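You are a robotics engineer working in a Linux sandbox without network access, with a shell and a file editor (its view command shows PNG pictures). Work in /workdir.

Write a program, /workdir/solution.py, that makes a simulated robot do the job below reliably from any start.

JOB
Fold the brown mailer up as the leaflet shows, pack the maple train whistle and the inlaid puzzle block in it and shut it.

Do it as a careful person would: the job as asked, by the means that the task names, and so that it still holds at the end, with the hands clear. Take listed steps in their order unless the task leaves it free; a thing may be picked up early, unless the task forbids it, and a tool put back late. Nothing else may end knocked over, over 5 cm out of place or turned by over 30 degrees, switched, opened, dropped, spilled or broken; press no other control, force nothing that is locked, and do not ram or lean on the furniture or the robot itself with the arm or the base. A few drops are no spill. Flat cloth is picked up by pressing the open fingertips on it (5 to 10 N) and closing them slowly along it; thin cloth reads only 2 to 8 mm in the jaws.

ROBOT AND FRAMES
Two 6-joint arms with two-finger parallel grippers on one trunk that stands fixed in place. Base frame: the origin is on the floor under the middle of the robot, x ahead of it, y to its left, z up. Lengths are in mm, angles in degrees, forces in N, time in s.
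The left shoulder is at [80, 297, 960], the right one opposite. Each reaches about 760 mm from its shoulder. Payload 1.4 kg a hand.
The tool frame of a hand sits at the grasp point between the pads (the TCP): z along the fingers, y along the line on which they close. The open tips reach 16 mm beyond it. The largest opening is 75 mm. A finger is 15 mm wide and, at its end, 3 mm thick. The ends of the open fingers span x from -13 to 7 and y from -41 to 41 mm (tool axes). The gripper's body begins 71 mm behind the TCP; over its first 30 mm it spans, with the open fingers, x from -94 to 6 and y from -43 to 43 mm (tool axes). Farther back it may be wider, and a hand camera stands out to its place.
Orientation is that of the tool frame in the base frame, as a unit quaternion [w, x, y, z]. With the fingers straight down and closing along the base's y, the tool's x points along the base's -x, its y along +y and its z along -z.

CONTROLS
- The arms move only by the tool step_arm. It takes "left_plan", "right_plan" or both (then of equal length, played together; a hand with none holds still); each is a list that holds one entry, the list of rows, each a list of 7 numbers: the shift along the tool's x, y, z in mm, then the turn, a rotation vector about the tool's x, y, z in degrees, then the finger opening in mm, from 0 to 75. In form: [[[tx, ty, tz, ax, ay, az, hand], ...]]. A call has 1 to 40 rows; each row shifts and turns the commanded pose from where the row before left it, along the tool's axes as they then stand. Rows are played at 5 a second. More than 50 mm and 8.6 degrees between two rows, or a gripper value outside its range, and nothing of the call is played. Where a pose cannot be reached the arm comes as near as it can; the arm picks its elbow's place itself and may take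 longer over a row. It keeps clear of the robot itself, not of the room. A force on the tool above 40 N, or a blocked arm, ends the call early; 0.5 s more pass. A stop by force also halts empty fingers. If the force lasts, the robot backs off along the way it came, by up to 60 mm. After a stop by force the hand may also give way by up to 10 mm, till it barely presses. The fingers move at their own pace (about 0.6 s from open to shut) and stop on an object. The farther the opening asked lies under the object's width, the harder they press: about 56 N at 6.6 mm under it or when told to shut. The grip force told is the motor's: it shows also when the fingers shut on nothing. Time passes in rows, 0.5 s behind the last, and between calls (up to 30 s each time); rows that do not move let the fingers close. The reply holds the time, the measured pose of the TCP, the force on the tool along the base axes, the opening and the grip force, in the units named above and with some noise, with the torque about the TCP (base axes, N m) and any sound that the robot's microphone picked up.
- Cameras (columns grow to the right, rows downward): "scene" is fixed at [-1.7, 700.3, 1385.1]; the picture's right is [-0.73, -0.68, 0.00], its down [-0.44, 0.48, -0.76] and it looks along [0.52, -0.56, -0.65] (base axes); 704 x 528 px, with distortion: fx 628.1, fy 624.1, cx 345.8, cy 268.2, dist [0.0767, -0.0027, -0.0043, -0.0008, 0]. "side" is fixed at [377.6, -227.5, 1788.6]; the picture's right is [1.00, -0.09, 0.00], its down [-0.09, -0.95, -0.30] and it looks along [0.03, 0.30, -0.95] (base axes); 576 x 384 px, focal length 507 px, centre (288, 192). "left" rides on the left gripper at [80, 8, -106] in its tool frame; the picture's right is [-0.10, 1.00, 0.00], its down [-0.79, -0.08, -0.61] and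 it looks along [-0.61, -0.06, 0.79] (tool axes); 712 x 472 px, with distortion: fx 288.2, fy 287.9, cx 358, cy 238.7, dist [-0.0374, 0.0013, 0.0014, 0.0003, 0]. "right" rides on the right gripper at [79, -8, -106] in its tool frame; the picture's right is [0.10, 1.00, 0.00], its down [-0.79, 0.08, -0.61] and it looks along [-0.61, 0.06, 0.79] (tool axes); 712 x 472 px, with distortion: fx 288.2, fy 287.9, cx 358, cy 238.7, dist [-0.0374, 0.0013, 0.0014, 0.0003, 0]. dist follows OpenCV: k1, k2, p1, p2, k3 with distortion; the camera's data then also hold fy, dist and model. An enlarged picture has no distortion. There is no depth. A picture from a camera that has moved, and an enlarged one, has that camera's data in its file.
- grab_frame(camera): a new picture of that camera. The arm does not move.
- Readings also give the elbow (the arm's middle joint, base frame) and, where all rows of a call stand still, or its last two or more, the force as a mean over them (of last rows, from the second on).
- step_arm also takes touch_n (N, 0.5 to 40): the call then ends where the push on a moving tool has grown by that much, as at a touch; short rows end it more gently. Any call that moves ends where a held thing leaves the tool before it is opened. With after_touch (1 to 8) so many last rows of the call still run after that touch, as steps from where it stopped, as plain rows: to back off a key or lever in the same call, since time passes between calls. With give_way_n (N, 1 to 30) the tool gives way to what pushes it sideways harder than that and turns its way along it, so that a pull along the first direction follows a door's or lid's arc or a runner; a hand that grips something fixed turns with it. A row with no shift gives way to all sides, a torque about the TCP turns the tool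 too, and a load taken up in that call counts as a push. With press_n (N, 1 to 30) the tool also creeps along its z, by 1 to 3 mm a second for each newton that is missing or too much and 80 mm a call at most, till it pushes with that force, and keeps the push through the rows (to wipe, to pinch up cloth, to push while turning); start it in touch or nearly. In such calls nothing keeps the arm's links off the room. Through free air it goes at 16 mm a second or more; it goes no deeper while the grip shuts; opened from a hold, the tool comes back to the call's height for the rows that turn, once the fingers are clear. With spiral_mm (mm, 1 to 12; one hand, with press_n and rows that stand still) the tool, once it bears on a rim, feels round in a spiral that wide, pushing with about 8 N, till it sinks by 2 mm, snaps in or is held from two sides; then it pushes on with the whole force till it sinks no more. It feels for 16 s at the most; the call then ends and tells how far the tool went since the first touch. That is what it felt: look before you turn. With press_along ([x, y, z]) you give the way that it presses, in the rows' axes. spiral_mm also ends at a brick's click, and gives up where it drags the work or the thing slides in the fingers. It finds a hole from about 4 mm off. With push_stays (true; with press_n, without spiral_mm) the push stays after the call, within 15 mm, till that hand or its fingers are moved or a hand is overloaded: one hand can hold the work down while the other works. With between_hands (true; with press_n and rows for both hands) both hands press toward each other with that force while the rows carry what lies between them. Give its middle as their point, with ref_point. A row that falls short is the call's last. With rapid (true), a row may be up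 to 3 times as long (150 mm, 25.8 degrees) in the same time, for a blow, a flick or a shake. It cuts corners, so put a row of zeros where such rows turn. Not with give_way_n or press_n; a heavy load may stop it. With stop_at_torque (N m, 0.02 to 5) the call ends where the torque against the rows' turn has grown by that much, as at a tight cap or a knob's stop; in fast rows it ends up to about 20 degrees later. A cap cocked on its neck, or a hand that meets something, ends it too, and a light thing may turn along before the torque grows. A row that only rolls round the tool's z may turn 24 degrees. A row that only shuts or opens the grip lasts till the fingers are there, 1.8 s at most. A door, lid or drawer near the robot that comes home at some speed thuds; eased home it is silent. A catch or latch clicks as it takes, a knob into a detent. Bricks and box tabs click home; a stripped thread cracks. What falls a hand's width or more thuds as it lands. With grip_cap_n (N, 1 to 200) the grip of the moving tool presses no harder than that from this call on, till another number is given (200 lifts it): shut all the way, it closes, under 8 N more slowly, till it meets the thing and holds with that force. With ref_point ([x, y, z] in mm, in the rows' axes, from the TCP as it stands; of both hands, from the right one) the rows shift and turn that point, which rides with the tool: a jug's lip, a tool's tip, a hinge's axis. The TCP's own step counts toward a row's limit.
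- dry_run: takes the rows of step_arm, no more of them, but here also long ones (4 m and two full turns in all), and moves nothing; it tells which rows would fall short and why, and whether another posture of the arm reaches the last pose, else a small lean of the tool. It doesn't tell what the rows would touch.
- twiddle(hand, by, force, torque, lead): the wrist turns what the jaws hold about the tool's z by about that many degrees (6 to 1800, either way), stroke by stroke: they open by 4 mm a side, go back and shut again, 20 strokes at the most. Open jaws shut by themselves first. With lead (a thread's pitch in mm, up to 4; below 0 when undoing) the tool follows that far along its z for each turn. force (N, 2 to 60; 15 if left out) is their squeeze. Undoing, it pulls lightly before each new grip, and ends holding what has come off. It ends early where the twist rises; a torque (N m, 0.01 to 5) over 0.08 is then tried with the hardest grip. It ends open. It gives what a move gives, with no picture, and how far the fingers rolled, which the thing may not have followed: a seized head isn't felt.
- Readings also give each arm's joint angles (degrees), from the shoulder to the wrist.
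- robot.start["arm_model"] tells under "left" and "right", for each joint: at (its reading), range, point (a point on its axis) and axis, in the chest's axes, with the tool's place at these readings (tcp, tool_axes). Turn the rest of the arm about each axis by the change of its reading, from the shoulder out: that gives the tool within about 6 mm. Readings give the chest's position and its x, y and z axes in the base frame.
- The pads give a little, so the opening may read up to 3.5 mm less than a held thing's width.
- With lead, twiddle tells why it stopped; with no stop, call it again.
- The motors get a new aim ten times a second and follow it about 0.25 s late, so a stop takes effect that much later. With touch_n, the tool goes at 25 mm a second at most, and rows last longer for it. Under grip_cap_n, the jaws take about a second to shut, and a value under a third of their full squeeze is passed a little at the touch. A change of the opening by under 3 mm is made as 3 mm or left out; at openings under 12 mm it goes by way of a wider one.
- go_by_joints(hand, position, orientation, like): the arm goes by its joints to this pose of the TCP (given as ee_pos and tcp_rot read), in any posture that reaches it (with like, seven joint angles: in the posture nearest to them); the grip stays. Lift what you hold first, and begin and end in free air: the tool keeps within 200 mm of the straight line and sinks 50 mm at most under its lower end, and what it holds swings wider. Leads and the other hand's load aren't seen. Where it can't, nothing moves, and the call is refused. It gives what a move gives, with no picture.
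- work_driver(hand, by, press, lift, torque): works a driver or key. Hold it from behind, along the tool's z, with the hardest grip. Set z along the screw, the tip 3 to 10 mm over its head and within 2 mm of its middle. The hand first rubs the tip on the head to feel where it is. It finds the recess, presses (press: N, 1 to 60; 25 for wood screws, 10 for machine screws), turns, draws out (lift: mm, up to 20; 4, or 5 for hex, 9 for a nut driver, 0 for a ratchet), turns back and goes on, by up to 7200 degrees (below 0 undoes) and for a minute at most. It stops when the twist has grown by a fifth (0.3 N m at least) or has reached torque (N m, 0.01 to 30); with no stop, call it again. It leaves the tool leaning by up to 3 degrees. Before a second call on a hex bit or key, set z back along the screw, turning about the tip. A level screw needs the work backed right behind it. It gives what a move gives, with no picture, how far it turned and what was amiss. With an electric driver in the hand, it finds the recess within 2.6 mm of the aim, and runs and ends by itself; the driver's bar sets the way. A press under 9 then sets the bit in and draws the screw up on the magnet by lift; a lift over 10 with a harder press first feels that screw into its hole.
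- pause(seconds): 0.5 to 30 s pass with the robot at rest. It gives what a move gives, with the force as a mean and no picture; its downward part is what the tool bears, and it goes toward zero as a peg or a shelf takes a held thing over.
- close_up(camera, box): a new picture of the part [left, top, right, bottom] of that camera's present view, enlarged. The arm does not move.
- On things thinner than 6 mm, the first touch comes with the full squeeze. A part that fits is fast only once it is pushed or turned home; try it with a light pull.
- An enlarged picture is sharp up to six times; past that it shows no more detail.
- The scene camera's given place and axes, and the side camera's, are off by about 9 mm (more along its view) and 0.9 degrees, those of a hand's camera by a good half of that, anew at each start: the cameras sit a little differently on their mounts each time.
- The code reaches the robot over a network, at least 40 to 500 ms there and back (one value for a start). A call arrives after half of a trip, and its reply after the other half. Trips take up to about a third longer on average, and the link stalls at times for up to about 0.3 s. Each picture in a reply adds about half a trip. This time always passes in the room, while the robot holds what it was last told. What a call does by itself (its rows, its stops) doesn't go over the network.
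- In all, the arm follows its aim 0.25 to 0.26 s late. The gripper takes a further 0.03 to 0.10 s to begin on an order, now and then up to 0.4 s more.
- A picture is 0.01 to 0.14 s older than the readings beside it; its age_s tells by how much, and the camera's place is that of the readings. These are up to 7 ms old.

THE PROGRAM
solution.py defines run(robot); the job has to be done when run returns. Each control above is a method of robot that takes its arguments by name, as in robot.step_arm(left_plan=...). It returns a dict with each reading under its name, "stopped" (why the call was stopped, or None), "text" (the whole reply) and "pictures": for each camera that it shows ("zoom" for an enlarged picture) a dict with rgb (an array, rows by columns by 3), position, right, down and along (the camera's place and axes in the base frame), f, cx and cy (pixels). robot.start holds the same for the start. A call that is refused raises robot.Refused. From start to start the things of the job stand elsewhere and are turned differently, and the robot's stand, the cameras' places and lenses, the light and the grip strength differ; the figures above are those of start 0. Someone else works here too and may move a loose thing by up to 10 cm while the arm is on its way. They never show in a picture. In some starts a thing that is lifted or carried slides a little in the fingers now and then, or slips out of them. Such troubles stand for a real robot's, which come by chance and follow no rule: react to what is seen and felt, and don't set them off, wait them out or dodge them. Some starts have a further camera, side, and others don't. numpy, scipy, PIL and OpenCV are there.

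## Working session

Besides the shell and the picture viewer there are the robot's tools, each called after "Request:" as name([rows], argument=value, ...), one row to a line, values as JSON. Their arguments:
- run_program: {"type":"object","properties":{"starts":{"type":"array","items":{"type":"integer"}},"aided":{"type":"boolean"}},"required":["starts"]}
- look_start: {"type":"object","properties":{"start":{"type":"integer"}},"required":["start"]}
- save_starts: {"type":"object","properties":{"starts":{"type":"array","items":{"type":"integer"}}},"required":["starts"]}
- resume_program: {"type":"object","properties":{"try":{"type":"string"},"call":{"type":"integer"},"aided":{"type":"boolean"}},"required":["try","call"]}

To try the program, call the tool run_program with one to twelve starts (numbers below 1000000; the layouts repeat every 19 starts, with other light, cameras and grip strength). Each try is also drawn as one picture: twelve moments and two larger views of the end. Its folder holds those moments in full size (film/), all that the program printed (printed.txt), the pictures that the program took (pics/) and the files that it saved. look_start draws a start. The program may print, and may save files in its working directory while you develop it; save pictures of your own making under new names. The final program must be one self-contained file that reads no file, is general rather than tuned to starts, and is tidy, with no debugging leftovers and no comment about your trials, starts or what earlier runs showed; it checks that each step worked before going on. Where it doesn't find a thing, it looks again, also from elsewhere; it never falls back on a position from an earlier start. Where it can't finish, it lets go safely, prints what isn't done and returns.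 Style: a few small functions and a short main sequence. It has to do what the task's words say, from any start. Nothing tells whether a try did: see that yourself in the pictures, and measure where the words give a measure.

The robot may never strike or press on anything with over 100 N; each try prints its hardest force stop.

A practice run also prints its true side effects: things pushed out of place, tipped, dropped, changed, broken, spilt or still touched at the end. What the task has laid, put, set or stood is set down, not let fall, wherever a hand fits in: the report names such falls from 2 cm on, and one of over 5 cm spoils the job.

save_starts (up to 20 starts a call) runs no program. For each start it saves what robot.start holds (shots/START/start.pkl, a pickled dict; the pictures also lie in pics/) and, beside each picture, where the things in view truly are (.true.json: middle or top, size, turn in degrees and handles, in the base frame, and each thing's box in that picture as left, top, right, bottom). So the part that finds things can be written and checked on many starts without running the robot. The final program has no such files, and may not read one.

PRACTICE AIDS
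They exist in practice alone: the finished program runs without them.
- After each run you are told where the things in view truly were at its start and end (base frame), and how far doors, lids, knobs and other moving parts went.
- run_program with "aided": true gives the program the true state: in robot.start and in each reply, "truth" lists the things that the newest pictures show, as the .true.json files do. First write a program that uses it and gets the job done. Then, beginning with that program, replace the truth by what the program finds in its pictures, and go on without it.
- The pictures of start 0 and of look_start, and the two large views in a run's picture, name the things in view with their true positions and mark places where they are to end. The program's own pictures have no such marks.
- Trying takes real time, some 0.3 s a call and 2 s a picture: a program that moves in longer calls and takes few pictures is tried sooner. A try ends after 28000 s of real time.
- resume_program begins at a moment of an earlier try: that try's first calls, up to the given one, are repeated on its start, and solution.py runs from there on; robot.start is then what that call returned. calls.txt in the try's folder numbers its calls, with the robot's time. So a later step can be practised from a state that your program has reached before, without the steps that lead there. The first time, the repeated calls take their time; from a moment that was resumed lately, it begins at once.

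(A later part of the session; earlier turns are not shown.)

```bash
cd /workdir/runs; awk '/MARK close/{f=1} f' 064_start44/log.txt | cut -c1-170 | head -30; awk '/MARK close/{f=1} f' 064_start41/log.txt | cut -c1-150;  awk '/MARK close/{f=1} f' 064_start45/log.txt | cut -c1-150
```

```text
MARK close 700 t=2240 F=90 B=90 lid=-3 tuck=45 LO=90 LT=79 LI=100 Lf=90 Lb=90 LW=104 RO=90 RT=79 RI=100 Rf=90 Rb=90 RW=172 | [398.  68.   2.] z742 t0 05:13
close [-2. 11. 16. 18. 15. 11.  9. 25. 27. 28. 28. 27. 28. 28. 25. 22.  7. 15. 15.  9. 52.] 5.543804399784792
[702] glance 105/119 [1.2 0.1 0.1] 
[715] roll l[ 52.6   8.3 175.4] F[ 0  0 10] w43/0 r[ 64.9 -58.6 123.7] F[-1  0 -4] w5/56 F=90 B=90 lid=-3 tuck=45 LO=90 LT=79 LI=100 Lf=90 Lb=90 LW=103 RO=90 RT=79 RI=100
[716] vee l[ 50.3   7.1 174.5] F[ 5  1 10] w39/1 r[ 64.  -59.5 121.6] F[ 0 -2  2] w5/56 F=90 B=90 lid=-3 tuck=45 LO=90 LT=79 LI=100 Lf=90 Lb=90 LW=103 RO=90 RT=79 RI=100 
[720] unrolled r[  43.9 -130.7  133.5] F[-1  1  0] w75/0 F=90 B=90 tuck=38 LO=90 LT=79 LI=100 Lf=90 Lb=90 LW=103 RO=90 RT=79 RI=100 Rf=90 Rb=90 RW=104 | [402.  69.   1.] 
back up [7. 2.] 0.775850308019163
[727] close l[ 21.7   7.4 171.5] F[ 1  2 14] w39/0 r[ 66.  -15.9  45. ] F[-2  0  1] w0/40 F=90 B=91 lid=11 tuck=35 LO=90 LT=79 LI=100 Lf=90 Lb=90 LW=103 RO=90 RT=79 RI=10
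[728] close l[ 19.6   6.6 168.6] F[-1  3 16] w39/0 r[ 64.8 -15.3  44.7] F[1 0 0] w0/40 F=90 B=91 lid=11 tuck=36 LO=90 LT=79 LI=100 Lf=90 Lb=90 LW=103 RO=90 RT=79 RI=100 R
[729] close l[ 31.4   5.3 167.1] F[ 0  3 15] w40/2 r[ 64.5 -15.2  44.5] F[2 0 0] w0/41 F=90 B=91 lid=5 tuck=37 LO=90 LT=79 LI=100 Lf=90 Lb=90 LW=103 RO=90 RT=79 RI=100 Rf
[730] close l[ 40.2   4.1 163.9] F[ 1  4 13] w40/3 r[ 64.3 -14.6  42.7] F[4 0 0] w0/41 F=90 B=91 tuck=40 LO=90 LT=79 LI=100 Lf=90 Lb=90 LW=103 RO=90 RT=79 RI=100 Rf=90 Rb
   >> 731 stopped in row 3 (left hand): the force on the tool passed its limit at 40 N (the readings are from after the stop); the commanded pose is now the measured one
[732] close l[ 14.1   2.4 141.2] F[-1  4 16] w40/3 r[ 59.1 -15.5  47.9] F[0 0 0] w0/40 F=90 B=91 lid=13 tuck=44 LO=90 LT=79 LI=100 Lf=90 Lb=90 LW=103 RO=90 RT=79 RI=100 R
[733] close l[ 12.8   1.4 139.4] F[-2  3 14] w40/3 r[ 56.7 -15.1  45.2] F[3 0 0] w0/40 F=90 B=91 lid=16 tuck=49 LO=90 LT=79 LI=100 Lf=90 Lb=90 LW=103 RO=90 RT=79 RI=100 R
[734] close l[ 16.3  -0.3 136.3] F[-3  4 16] w40/4 r[ 54.8 -15.   46.8] F[-3 -1  1] w0/40 F=90 B=91 lid=17 tuck=60 LO=90 LT=79 LI=100 Lf=90 Lb=90 LW=103 RO=90 RT=79 RI=10
[735] close l[ -3.7  -3.9 112.9] F[ 2  2 10] w49/11 r[ 67.5 -17.4  47.5] F[0 0 0] w0/41 F=90 B=91 lid=26 tuck=45 LO=90 LT=79 LI=100 Lf=90 Lb=90 LW=103 RO=90 RT=80 RI=100 
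[736] close l[  2.4  -4.2 116.8] F[-1  3 18] w48/10 r[ 68.2 -17.8  47.7] F[0 0 0] w0/40 F=90 B=91 lid=20 tuck=46 LO=90 LT=79 LI=100 Lf=90 Lb=90 LW=103 RO=90 RT=80 RI=100 
[737] close l[  4.6  -4.3 102.7] F[-2  5 27] w49/13 r[ 67.8 -18.   46.8] F[ 4  1 -1] w0/40 F=90 B=91 lid=20 tuck=61 LO=90 LT=79 LI=100 Lf=90 Lb=90 LW=103 RO=90 RT=80 RI=1
[738] close l[-50.9   5.3 124.9] F[ 2 -1  1] w49/5 r[ 67.7 -18.   46.8] F[ 2  1 -1] w0/41 F=90 B=91 lid=3 tuck=58 LO=90 LT=79 LI=100 Lf=90 Lb=90 LW=103 RO=90 RT=80 RI=100
resync left [ 0.4  0.5 -0.4  0.4  0.5  0.1]
resync right [ 0.3 -0.  -0.5  0.2  0.3  0.1]
[750] t=2352 !! UNSEEN -0.51 lid=90 tuck=90 LW=103 RW=104 | [391.  64.   2.] !! off [  19.3 -158.1  -20.1] ?lid=90/9 ?tuck=90/36
[757] t=2380 !! UNSEEN -0.45 lid=90 tuck=90 LW=103 RW=104 | [391.  64.   2.] !! off [  19.3 -158.1  -20.1] ?lid=90/9 ?tuck=90/36
[764] t=2417 !! UNSEEN -0.22 lid=90 tuck=90 LW=103 RW=104 | [391.  64.   2.] !! off [  19.3 -158.1  -20.1] ?lid=90/9 ?tuck=90/36
UNFINISHED the mailer cannot be made out F=90 B=90 lid=9 tuck=36 LO=90 LT=79 LI=100 Lf=90 Lb=90 LW=103 RO=90 RT=80 RI=100 Rf=90 Rb=90 RW=103 | [377. 226.  22.] z741 t0
MARK close 643 t=2188 F=90 B=90 lid=-3 tuck=45 LO=90 LT=79 LI=100 Lf=90 Lb=90 LW=104 RW=172 | [391.  90.   3.] z742 t0 05:12
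close [-7.  6. 11. 13. 15. 11.  9. 20. 22. 23. 28. 26. 28. 28. 25. 22.  7. 15. 15.  9. 47.] 13.108529598363317
[645] glance 94/119 [1.6 0.1 0.2] 
!! reach 646 (-2, 0, 'left', [19.0, 41.0, 42.0, 89.0, 62.0, -67.0])
[657] roll l[ 54.2   6.3 160.9] F[0 1 5] w43/1 r[ 66.7 -54.7 129.3] F[ 2 -1 -3] w6/8 F=90 B=90 tuck=116 LO=90 LT=80 LI=100 Lf=90 Lb=90 LW=104 RW=172 |
[658] vee l[ 45.3   4.7 157.1] F[ 6 -1  4] w40/0 r[ 62.2 -57.1 122.6] F[-2 -2  2] w7/10 F=90 B=90 tuck=116 LO=90 LT=80 LI=100 Lf=90 Lb=90 LW=104 RW=17
[662] unrolled r[  39.5 -128.4  136.6] F[ 0  1 -2] w75/0 F=90 B=91 lid=6 tuck=112 LO=90 LT=80 LI=100 Lf=90 Lb=90 LW=103 RW=104 | [397.  95.   2.] z741
back up [7. 2.] 0.7773099778741099
[666] close l[ 19.2   5.9 146.6] F[ 3 -1  4] w38/3 r[ 68.2 -15.1  50.4] F[ 0 -1  0] w0/34 F=90 B=91 lid=16 tuck=115 LO=90 LT=80 LI=100 Lf=90 Lb=90 LW=
[667] close l[ 11.    5.5 141.5] F[2 0 6] w38/2 r[ 65.9 -14.8  50.4] F[ 0 -1  0] w0/35 F=90 B=91 lid=22 tuck=116 LO=90 LT=80 LI=100 Lf=90 Lb=90 LW=103
[668] close l[  3.3   6.  135. ] F[1 0 7] w38/3 r[ 65.8 -14.5  48.9] F[4 0 0] w0/34 F=90 B=91 lid=28 tuck=116 LO=90 LT=80 LI=100 Lf=90 Lb=90 LW=103 RW
[669] close l[ -5.4   6.7 125. ] F[-1  0  7] w38/6 r[ 65.6 -13.9  50.5] F[ 0 -1  2] w0/34 F=90 B=91 lid=36 tuck=116 LO=90 LT=80 LI=100 Lf=90 Lb=90 LW=
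[670] close l[-14.5   6.6 111.2] F[-2  0  7] w38/5 r[ 65.4 -12.8  50. ] F[4 0 0] w0/34 F=90 B=91 lid=47 tuck=116 LO=90 LT=80 LI=100 Lf=90 Lb=90 LW=103
[671] close l[-20.9   6.1  97.3] F[-4  1  7] w38/5 r[ 65.  -12.9  49.5] F[ 1 -1  1] w0/34 F=90 B=91 lid=57 tuck=116 LO=90 LT=80 LI=100 Lf=90 Lb=90 LW=
[672] close l[-24.7   5.1  78. ] F[-6  1  6] w38/5 r[ 65.7 -12.   49.6] F[ 3 -1  1] w0/34 F=90 B=91 lid=71 tuck=116 LO=90 LT=80 LI=100 Lf=90 Lb=90 LW=
[673] close l[-32.2   0.8  84.1] F[-1  2  2] w48/0 r[ 65.7 -13.4  47.3] F[-2 -1  1] w0/34 F=90 B=91 lid=69 tuck=103 LO=90 LT=80 LI=100 Lf=90 Lb=90 LW=
[674] close l[-36.6   1.6  75.6] F[-1  0  2] w48/1 r[ 65.7 -13.6  47.3] F[-1 -1  0] w0/34 F=90 B=91 lid=79 tuck=99 LO=90 LT=80 LI=100 Lf=90 Lb=90 LW=1
[675] close l[-42.9   4.7  59.6] F[ 0  1 14] w51/0 r[ 65.  -13.6  46.5] F[2 0 0] w0/34 F=89 B=91 lid=92 tuck=88 LO=90 LT=80 LI=100 Lf=90 Lb=90 LW=103 
[676] close l[-45.7   3.6 122.5] F[ 0  0 -1] w51/0 r[ 64.9 -13.6  46.4] F[0 0 0] w0/34 F=89 B=91 lid=91 tuck=88 LO=90 LT=80 LI=100 Lf=90 Lb=90 LW=103 
[686] t=2295 seen 0.67 lid=92 tuck=84 LW=103 RW=102 | [383. 100.   1.] 
DONE F=89 B=91 lid=91 tuck=88 LO=90 LT=80 LI=100 Lf=90 Lb=90 LW=103 RW=103 | [384.  99.   1.] z741 t0
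MARK close 671 t=2141 F=90 B=90 tuck=45 LO=90 LT=79 LI=100 Lf=90 Lb=90 LW=104 RW=172 | [388.  66.   3.] z742 t0 05:12
close [-5.  7. 12. 14. 15. 11.  9. 21. 22. 24. 28. 26. 28. 28. 25. 22.  7. 15. 15.  9. 46.] 8.928869951616903
[673] glance 101/118 [ 0.2 -0.3  0.2] !! off [-0.3 -5.   0.1] 
[686] roll l[ 48.3   7.7 159.6] F[-1  1  4] w44/1 r[ 60.2 -52.1 118.1] F[ 0 -1 -3] w6/21 F=90 B=90 tuck=114 LO=90 LT=79 LI=100 Lf=90 Lb=90 LW=104 RW=1
[687] vee l[ 43.5   6.4 157.2] F[6 0 6] w39/5 r[ 58.6 -54.2 114.8] F[-3 -1  1] w6/21 F=90 B=90 tuck=116 LO=90 LT=79 LI=100 Lf=90 Lb=90 LW=103 RW=172 |
[691] unrolled r[  33.4 -124.6  119.1] F[-2  1  0] w75/0 F=90 B=91 lid=6 tuck=110 LO=90 LT=79 LI=100 Lf=90 Lb=90 LW=103 RW=104 | [390.  69.   2.] z741
back up [ -7. -15.] 140.1178012277493
[695] close l[ 14.5   7.6 148.4] F[ 2 -1  5] w39/2 r[ 67.8 -16.2  48.9] F[-2 -1  1] w0/44 F=90 B=91 lid=16 tuck=110 LO=90 LT=79 LI=100 Lf=90 Lb=90 LW=
[696] close l[  5.2   7.7 140.1] F[ 2 -1  5] w39/2 r[ 62.9 -17.   45.2] F[2 0 0] w0/45 F=90 B=91 lid=24 tuck=112 LO=90 LT=79 LI=100 Lf=90 Lb=90 LW=103
[697] close l[ -2.3   7.6 129.6] F[1 0 6] w39/3 r[ 62.1 -16.2  46.2] F[0 0 0] w0/45 F=90 B=91 lid=31 tuck=116 LO=90 LT=79 LI=100 Lf=90 Lb=90 LW=103 RW
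[698] close l[-10.    8.5 120.2] F[0 0 7] w39/4 r[ 61.6 -16.   45.7] F[2 0 0] w0/45 F=90 B=91 lid=39 tuck=116 LO=90 LT=79 LI=100 Lf=90 Lb=90 LW=103 RW
[699] close l[-16.5   8.7 109.7] F[-3  1  7] w39/4 r[ 61.3 -16.1  44.8] F[5 0 0] w0/44 F=90 B=91 lid=47 tuck=116 LO=90 LT=79 LI=100 Lf=90 Lb=90 LW=103
[700] close l[-22.8   8.1  94.6] F[-4  0  6] w39/4 r[ 61.2 -15.9  44.6] F[2 0 1] w0/44 F=90 B=91 lid=58 tuck=116 LO=90 LT=79 LI=100 Lf=90 Lb=90 LW=103
   >> 701 stopped in row 5 (left hand): the held thing left the tool; the commanded pose is now the measured one
   >> 702 stopped in row 3 (left hand): the held thing left the tool; the commanded pose is now the measured one
[703] close l[-24.6   6.4  77.5] F[-5  1  3] w39/3 r[ 63.5 -17.3  42.5] F[ 0 -1  0] w0/45 F=90 B=91 lid=70 tuck=116 LO=90 LT=79 LI=100 Lf=90 Lb=90 LW=
[704] close l[-37.1   3.4  82.2] F[-1  1  2] w50/1 r[ 60.9 -17.3  42.4] F[-1  0  0] w0/44 F=90 B=91 lid=71 tuck=102 LO=90 LT=79 LI=100 Lf=90 Lb=90 LW=
[705] close l[-39.8   4.4  75.9] F[-1  0  2] w50/0 r[ 60.9 -17.3  42.4] F[-1  0  0] w0/45 F=90 B=91 lid=78 tuck=99 LO=90 LT=79 LI=100 Lf=90 Lb=90 LW=1
[706] close l[-47.6   9.2  59.5] F[-1  1 13] w50/0 r[ 58.9 -17.2  42.4] F[-1  0  0] w0/44 F=89 B=91 lid=91 tuck=88 LO=90 LT=79 LI=100 Lf=90 Lb=90 LW=1
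[707] close l[-48.4   5.7 120.9] F[ 0  0 -2] w50/0 r[ 58.8 -17.1  42.4] F[-1  0  0] w0/45 F=89 B=91 lid=91 tuck=88 LO=90 LT=79 LI=100 Lf=90 Lb=90 LW=1
resync left [-0.1 -0.3  0.2  0.1 -0.2 -0.1]
resync right [ 0.2  0.2 -0.3  0.1  0.1  0. ]
[720] t=2248 seen 0.70 lid=92 tuck=83 LW=102 RW=103 | [375.  71.   0.] 
DONE F=89 B=91 lid=91 tuck=88 LO=90 LT=79 LI=100 Lf=90 Lb=90 LW=103 RW=103 | [377.  75.   1.] z741 t0
```

```bash
cd /workdir; ls; ls src dev; wc -l src/*.py; cp -r src src_ctx11
```

```text
dev
my
pics
runs
shots
solution.py
src
src_ctx10
src_ctx6
src_ctx7
src_ctx8
src_ctx9
start0
dev:
__pycache__
all43.sh
build.py
core.py
dry.py
dw.sh
ed.py
exp.py
geo.py
grid.py
harness.py
harness_ctx9.py
last.sh
layouts.py
lib.py
log.txt
model.py
mont.py
obs.py
plan.py
t1.py
t10.py
t11.py
t12.py
t13.py
t14.py
t15.py
t16.py
t17.py
t18.py
t19.py
t2.py
t20.py
t21.py
t22.py
t23.py
t24.py
t25.py
t26.py
t27.py
t28.py
t29.py
t3.py
t30.py
t31.py
t32.py
t33.py
t34.py
t35.py
t36.py
t37.py
t38.py
t39.py
t4.py
t40.py
t41.py
t42.py
t43.py
t44.py
t45.py
t46.py
t47.py
t48.py
t49.py
t5.py
t50.py
t51.py
t6.py
t7.py
t8.py
t9.py
top.py
vis0.py
walls.sh

src:
a_geometry.py
b_arm.py
c_mailer.py
d_vision.py
e_rig.py
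f_moves.py
g_walls.py
h_sides.py
i_pack.py
j_lid.py
m_main.py
  103 src/a_geometry.py
   75 src/b_arm.py
  125 src/c_mailer.py
  383 src/d_vision.py
  203 src/e_rig.py
  357 src/f_moves.py
  165 src/g_walls.py
  232 src/h_sides.py
   84 src/i_pack.py
  162 src/j_lid.py
   18 src/m_main.py
 1907 total
```

View /workdir/my/m.png

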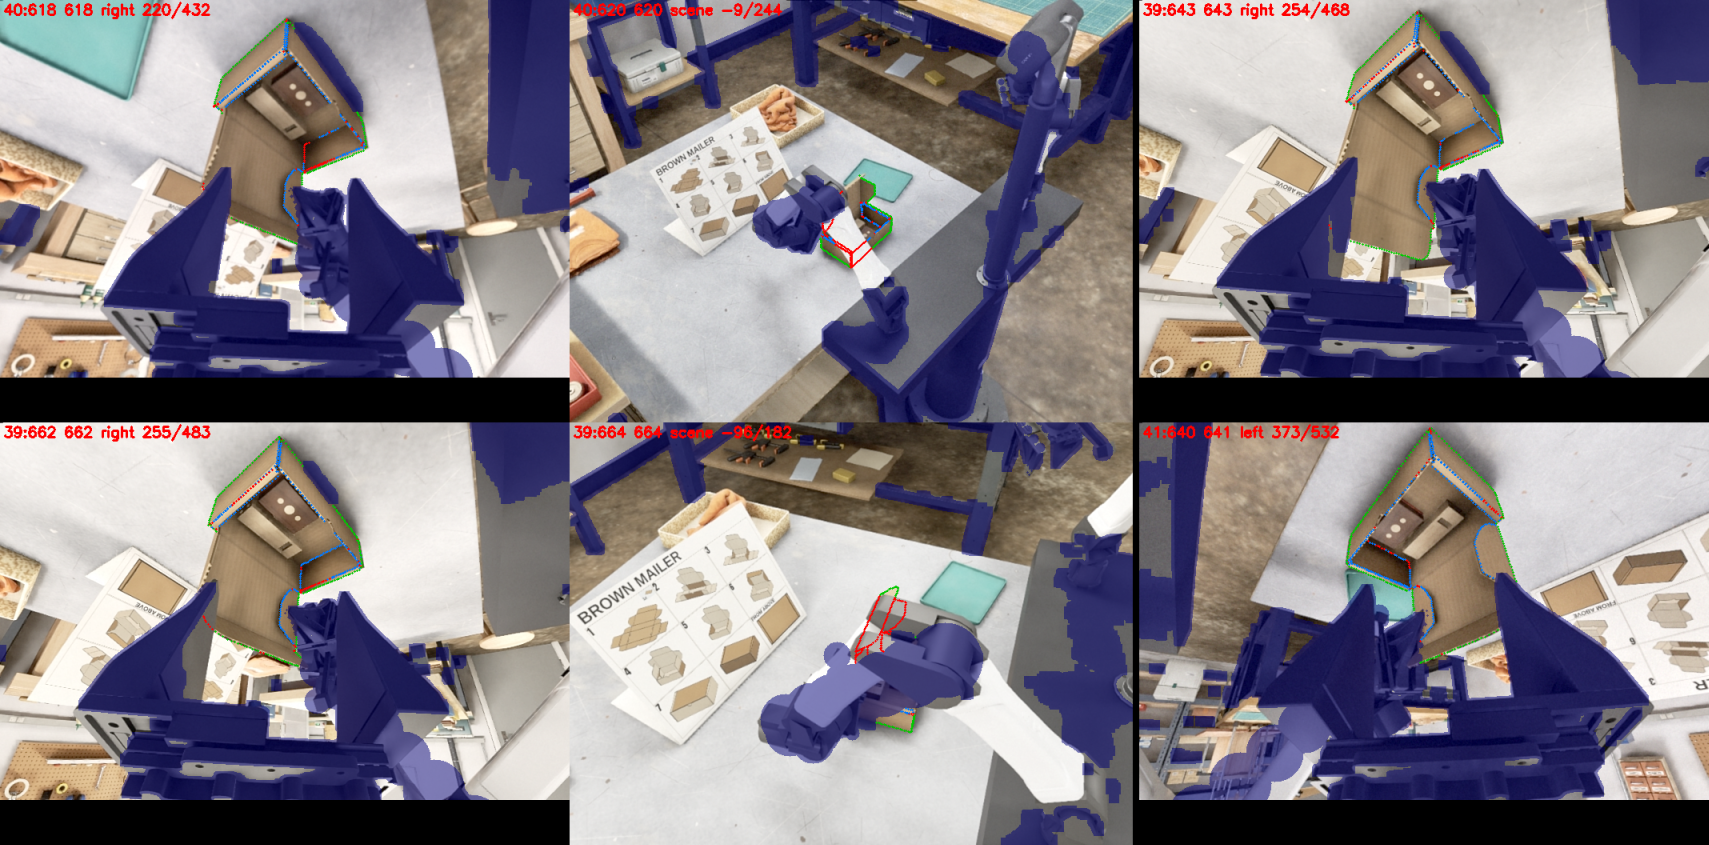

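```bash
cd /workdir/src; cat a_geometry.py b_arm.py c_mailer.py
```

```text
"""Fold a roll-end mailer (FEFCO 0427), pack a whistle and a puzzle block in it and shut it.

Lengths are in mm, angles in degrees, forces in N; a pose is a 4 x 4 matrix. The mailer's own frame
lies on the table under the middle of its floor, x toward the lid and y to the left.
"""
import re
from collections.abc import Callable
from contextlib import contextmanager, suppress
from copy import deepcopy
from dataclasses import dataclass, replace
from functools import cache, cached_property

import cv2
import numpy as np
from scipy.ndimage import gaussian_filter1d, map_coordinates
from scipy.spatial.distance import cdist
from scipy.spatial.transform import Rotation

X, Y, Z = np.eye(3)
TABLE = 740.0


class Unfinished(Exception):
    """A step that could not be made to work."""


class Astray(Exception):
    """Things are not as a motion was planned for; it is broken off, to be planned anew."""


# ---------------------------------------------------------------- geometry

def vec(*values):
    return np.array(values, float)


def unit(v):
    return v / np.linalg.norm(v, axis=-1, keepdims=True)


def dot(a, b):
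    return (a * b).sum(-1)


def turn(axis, angle):
    return Rotation.from_rotvec(np.multiply.outer(angle, axis), degrees=True).as_matrix()


def pose(position=(0, 0, 0), rotation=np.eye(3)):
    matrix = np.zeros(np.broadcast_shapes(np.shape(position)[:-1], rotation.shape[:-2]) + (4, 4))
    matrix[..., :3, :3], matrix[..., :3, 3], matrix[..., 3, 3] = rotation, position, 1
    return matrix


def inverse(matrix):
    return pose(-matrix[:3, :3].T @ matrix[:3, 3], matrix[:3, :3].T)


def apply(matrix, points):
    shift = matrix[..., :3, 3] if np.ndim(points) == 1 else matrix[..., None, :3, 3]
    return np.asarray(points, float) @ matrix[..., :3, :3].swapaxes(-1, -2) + shift


def on_table(place):
    """The pose for a place on the table: x, y and heading."""
    return pose(np.multiply(place, (1, 1, 0)) + TABLE * Z, turn(Z, np.asarray(place)[..., 2]))


def from_twist(twist):
    return pose(twist[..., :3], turn(twist[..., 3:], 1))


def to_twist(matrix):
    return np.concatenate([matrix[..., :3, 3], Rotation.from_matrix(matrix[..., :3, :3]).as_rotvec(degrees=True)], -1)


def axes_from(z, x):
    y = unit(np.cross(z, x))
    return np.stack([np.cross(y, unit(z)), y, unit(z)], -1)


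def aim(heading, pitch, roll=0):
    """Tool axes with the fingers toward a heading, pitched below level; unrolled, they close sideways."""
    return turn(Z, heading) @ turn(Y, pitch - 90) @ np.diag([-1.0, 1, -1]) @ turn(Z, roll)


def cos_sin(angle):
    return np.cos(np.radians(angle)), np.sin(np.radians(angle))


def between(a, b, angle):
    """The direction at an angle from one direction toward another, square to it."""
    cos, sin = cos_sin(np.expand_dims(angle, -1))
    return cos * a + sin * b


def grid(*ranges):
    """All combinations of some values, as one flat array for each range."""
    return [values.ravel() for values in np.meshgrid(*ranges, indexing="ij")]


def wrapped(angle, period=360):
    return (angle + period / 2) % period - period / 2
# ---------------------------------------------------------------- arm kinematics

LEFT, RIGHT = 1, -1
HAND = {LEFT: "left", RIGHT: "right"}
UPPER_ARM, FOREARM, ELBOW_BEND, WRIST_LINK = 264.0, 252.2, 13.77, 74.0
WRIST = vec(-44, 0, -166.3)                      # the wrist's centre in the tool frame
JOINT_LOW, JOINT_HIGH = vec(-147, -87, 30, -87, 3, -117), vec(172, 117, 174, 87, 177, 117)
STIFFNESS = vec(80, 80, 80, 12, 12, 12)          # N m / rad
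FRICTION_LAG = vec(0.17, 0.58, 0.2, 0.15, 0.3, 0.3)
DROOP = vec(0, -0.6, 0, 0, 0, 0)                 # what the commands must make up for the arm's weight
SAG = vec(0, 0.14, 0, 0.3, 0.7, 0.5) / 100       # hidden bend for each mm of the gripper's lever
FINGERTIP = vec(5, 0, 15.5)
PLATFORM_FRONT, PLATFORM_TOP = 162.0, 872.0     # the plate that the arms stand on


def shoulder(side):
    return vec(60, 300 * side, 960)


def linkage(side, joints):
    """A point on each joint's axis, these axes, and the tool's pose, for one set of angles or many."""
    swing, upper, elbow, pitch, yaw, roll = np.moveaxis(joints, -1, 0)
    forward, hand = between(X, Y, -side * swing), upper + elbow + pitch
    across = np.cross(Z, forward)
    root = shoulder(side) + 20 * forward
    middle = root + UPPER_ARM * between(Z, forward, upper)
    bend = middle + FOREARM * between(Z, forward, upper + elbow - ELBOW_BEND)
    wrist = bend + WRIST_LINK * between(Z, forward, hand)
    fingers = between(between(Z, forward, hand), across, side * (yaw - 90))
    tool = axes_from(fingers, between(Z, forward, hand + 90)) @ turn(Z, -side * roll)
    points = np.broadcast_arrays(shoulder(side), root, middle, bend, wrist, wrist)
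    axes = np.broadcast_arrays(-side * Z, across, across, across, side * between(Z, forward, hand - 90), -side * fingers)
    return np.stack(points, -2), np.stack(axes, -2), pose(wrist - tool @ WRIST, tool)


def solve_joints(side, tool):
    """Joint angles for a tool pose; out of reach, the elbow's angle comes out below its limit."""
    wrist = apply(tool, WRIST) - shoulder(side)
    heading = np.degrees(np.arctan2(wrist[..., 1], wrist[..., 0]))
    forward, thumb, fingers = between(X, Y, heading), tool[..., :3, 0], tool[..., :3, 2]
    hand = (np.degrees(np.arctan2(dot(fingers, forward), fingers[..., 2])) + 45) % 360 - 45
    rise, run = cos_sin(hand)
    out, up = dot(wrist, forward) - 20 - WRIST_LINK * run, wrist[..., 2] - WRIST_LINK * rise
    stretch = (out ** 2 + up ** 2 - UPPER_ARM ** 2 - FOREARM ** 2) / (2 * UPPER_ARM * FOREARM)
    elbow = np.arccos(np.clip(stretch, -1, 1))
    upper = np.degrees(np.arctan2(out, up) - np.arctan2(FOREARM * np.sin(elbow), UPPER_ARM + FOREARM * np.cos(elbow)))
    elbow = np.degrees(elbow) + ELBOW_BEND
    yaw = np.degrees(np.arcsin(np.clip(dot(fingers, np.cross(Z, forward)), -1, 1)))
    unrolled = between(Z, forward, hand + 90)
    roll = np.degrees(np.arctan2(dot(np.cross(unrolled, thumb), fingers), dot(unrolled, thumb)))
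    return np.stack([-side * heading, upper, elbow, hand - upper - elbow, 90 + side * yaw, -side * roll], -1)


def joint_torques(side, joints, force, point):
    """Torques (N mm) with which the joints exert a force at a point given in the tool frame."""
    points, axes, tool = linkage(side, joints)
    return np.cross(axes, apply(tool, point)[..., None, :] - points) @ force


def sag(side, joints):
    return SAG * joint_torques(side, joints, -Z, (-40, 0, -100))


def true_pose(side, joints, errors):
    """Where the tool is at these readings; errors are six joint offsets and a shift."""
    return pose(errors[..., 6:9]) @ linkage(side, joints + errors[..., :6] + sag(side, joints))[2]


def readings_for(side, tool, errors):
    joints = solve_joints(side, pose(-errors[6:9]) @ tool) - errors[:6]
    return joints - sag(side, joints)


def joint_margin(joints):
    return np.minimum(joints - JOINT_LOW, JOINT_HIGH - joints).min(-1)
# ---------------------------------------------------------------- the mailer's shape

BOARD = 3.0
CREASE_RANGE = {"front": (-1, 125), "back": (-1, 125), "lid": (-60, 92), "tuck": (-30, 130), "outer": (-1, 95),
                "inner": (-2, 90), "ear": (-30, 135), "wing": (-30, 176)}


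@dataclass
class Panel:
    parent: str
    hinge: np.ndarray      # a point on the crease, in the flat blank
    axis: np.ndarray
    corners: np.ndarray    # convex outline in the flat blank, counter-clockwise


def make_panels():
    def panel(parent, hinge, axis, corners):
        hull = cv2.convexHull(np.float32(corners))[:, 0]
        return Panel(parent, vec(*hinge, BOARD / 2), axis, hull.astype(float))

    def mirrored(corners, sx, sy):
        return [(sx * x, sy * y) for x, y in corners]

    def wide(corners):
        return corners + mirrored(corners, 1, -1)

    def long(corners, side):
        return mirrored(corners, 1, side) + mirrored(corners, -1, side)

    ear = [(62, 95), (116, 95), (114, 125.5), (100, 150.3), (66, 150.3), (62, 147)]
    wing = [(121.5, 88), (227, 88), (209.5, 137.5), (170.5, 137.5), (154, 129.5), (141, 121), (132, 113),
            (126, 105), (122.3, 96)]
    panels = {
        "floor": panel("", (0, 0), X, wide([(59, 98.2), (-59, 98.2)])),
        "front": panel("floor", (-59, 0), Y, wide([(-59, 95.7), (-118.3, 95.7)])),
        "back": panel("floor", (59, 0), -Y, wide([(59, 95.7), (118.5, 95.7)])),
        "lid": panel("back", (118.3, 0), -Y, wide([(118.5, 88), (233.7, 88)])),
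        "tuck": panel("lid", (233.7, 0), -Y, wide([(233.7, 82.7), (264, 82.7), (276, 80), (284, 71), (286.5, 60)])),
    }
    for side, name in HAND.items():
        for part, parent, crease, corners in (
                ("outer", "floor", 98.2, long([(60.6, 98.2), (60.6, 157.5)], side)),
                ("rim", f"{name} outer", 157.3, long([(56.6, 157.5), (56.6, 164)], side)),
                ("inner", f"{name} rim", 164, long([(56.3, 164), (53.6, 222)], side)),
                ("front ear", "front", 95, mirrored(ear, -1, side)),
                ("back ear", "back", 95, mirrored(ear, 1, side)),
                ("wing", "lid", 87.7, mirrored(wing, 1, side))):
            panels[f"{name} {part}"] = panel(parent, (0, side * crease), side * X, corners)
    return panels


PANELS = make_panels()
FOLDED_BY = {name: name.replace("rim", "inner") for name in list(PANELS)[1:]}     # both creases of a rim bend alike
HINGES = list(dict.fromkeys(FOLDED_BY.values()))


def crease_turn(name, angles):
    fold = turn(PANELS[name].axis, angles[FOLDED_BY[name]])
    return pose(PANELS[name].hinge - fold @ PANELS[name].hinge, fold)


def panel_pose(name, angles):
    """The pose that takes a panel from the flat blank to where it is when the creases are at these angles."""
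    return np.eye(4) if name == "floor" else panel_pose(PANELS[name].parent, angles) @ crease_turn(name, angles)


def panel_poses(place, angles):
    poses = {"floor": place}
    for name in FOLDED_BY:
        poses[name] = poses[PANELS[name].parent] @ crease_turn(name, angles)
    return poses


@cache
def carried_by(crease):
    """For each panel, whether it turns with the one that is joined on at this crease."""
    return sum((carried_by(name) for name in PANELS if PANELS[name].parent == crease), np.isin(list(PANELS), crease))


def hanging_on(hinges):
    return np.any([carried_by(name) & (hinge in hinges) for name, hinge in FOLDED_BY.items()], 0)


def edge_normals(corners):
    edges = np.roll(corners, -1, 0) - corners
    return unit(np.column_stack([edges[:, 1], -edges[:, 0]]))


NORMALS = {name: edge_normals(panel.corners) for name, panel in PANELS.items()}


def outside_by(name, points):
    """How far points of the flat blank's plane lie outside a panel (below zero: inside)."""
    return (points[..., :2] @ NORMALS[name].T - (PANELS[name].corners * NORMALS[name]).sum(1)).max(-1)


def outline_samples(spacing=4.0):
    """Points along all panels' borders: (panel's number, point, outward normal, number of the crease it lies on or 0)."""
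    samples = []
    for number, (name, panel) in enumerate(PANELS.items()):
        for start, end, normal in zip(panel.corners, np.roll(panel.corners, -1, 0), NORMALS[name]):
            count = max(1, int(np.linalg.norm(end - start) / spacing))
            for point in start + np.outer((np.arange(count) + 0.5) / count, end - start):
                joined = [k for k, other in enumerate(PANELS) if outside_by(other, point + normal) < 0.3 and other != name]
                tab = name.endswith("inner") and abs(point[1]) > 221 and 19 < abs(point[0]) < 43
                point = point + (3 * tab + 1.1 * bool(joined)) * normal
                if not (name == "front" and point[0] < -118 and abs(point[1]) < 12):
                    samples.append((number, (*point, 0), (*normal, 0), max(number, *joined) if joined else 0))
    for x in np.r_[-41:-20:spacing, 21:42:spacing]:
        for y, inward in ((89.7, 1), (94.6, -1), (-89.7, -1), (-94.6, 1)):
            samples.append((0, (x, y, 0), (0, inward, 0), 0))
    return [np.array(column) for column in zip(*samples)]


SAMPLE_PANEL, SAMPLE_POINT, SAMPLE_NORMAL, SAMPLE_CREASE = outline_samples()
CORNER_POINT = np.array([(*corner, BOARD / 2, 1) for panel in PANELS.values() for corner in panel.corners])
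CORNER_PANEL = np.repeat(np.arange(len(PANELS)), [len(panel.corners) for panel in PANELS.values()])
FIRST_CORNER = np.searchsorted(CORNER_PANEL, np.arange(len(PANELS)))
NEXT_CORNER = np.concatenate([np.roll(each, -1) for each in np.split(np.arange(len(CORNER_PANEL)), FIRST_CORNER[1:])])


def mailer_points(place, angles):
    """The outline's points in the base frame."""
    poses = np.array(list(panel_poses(place, angles).values()))[SAMPLE_PANEL]
    return dot(poses[:, :3, :3], SAMPLE_POINT[:, None]) + poses[:, :3, 3]
```

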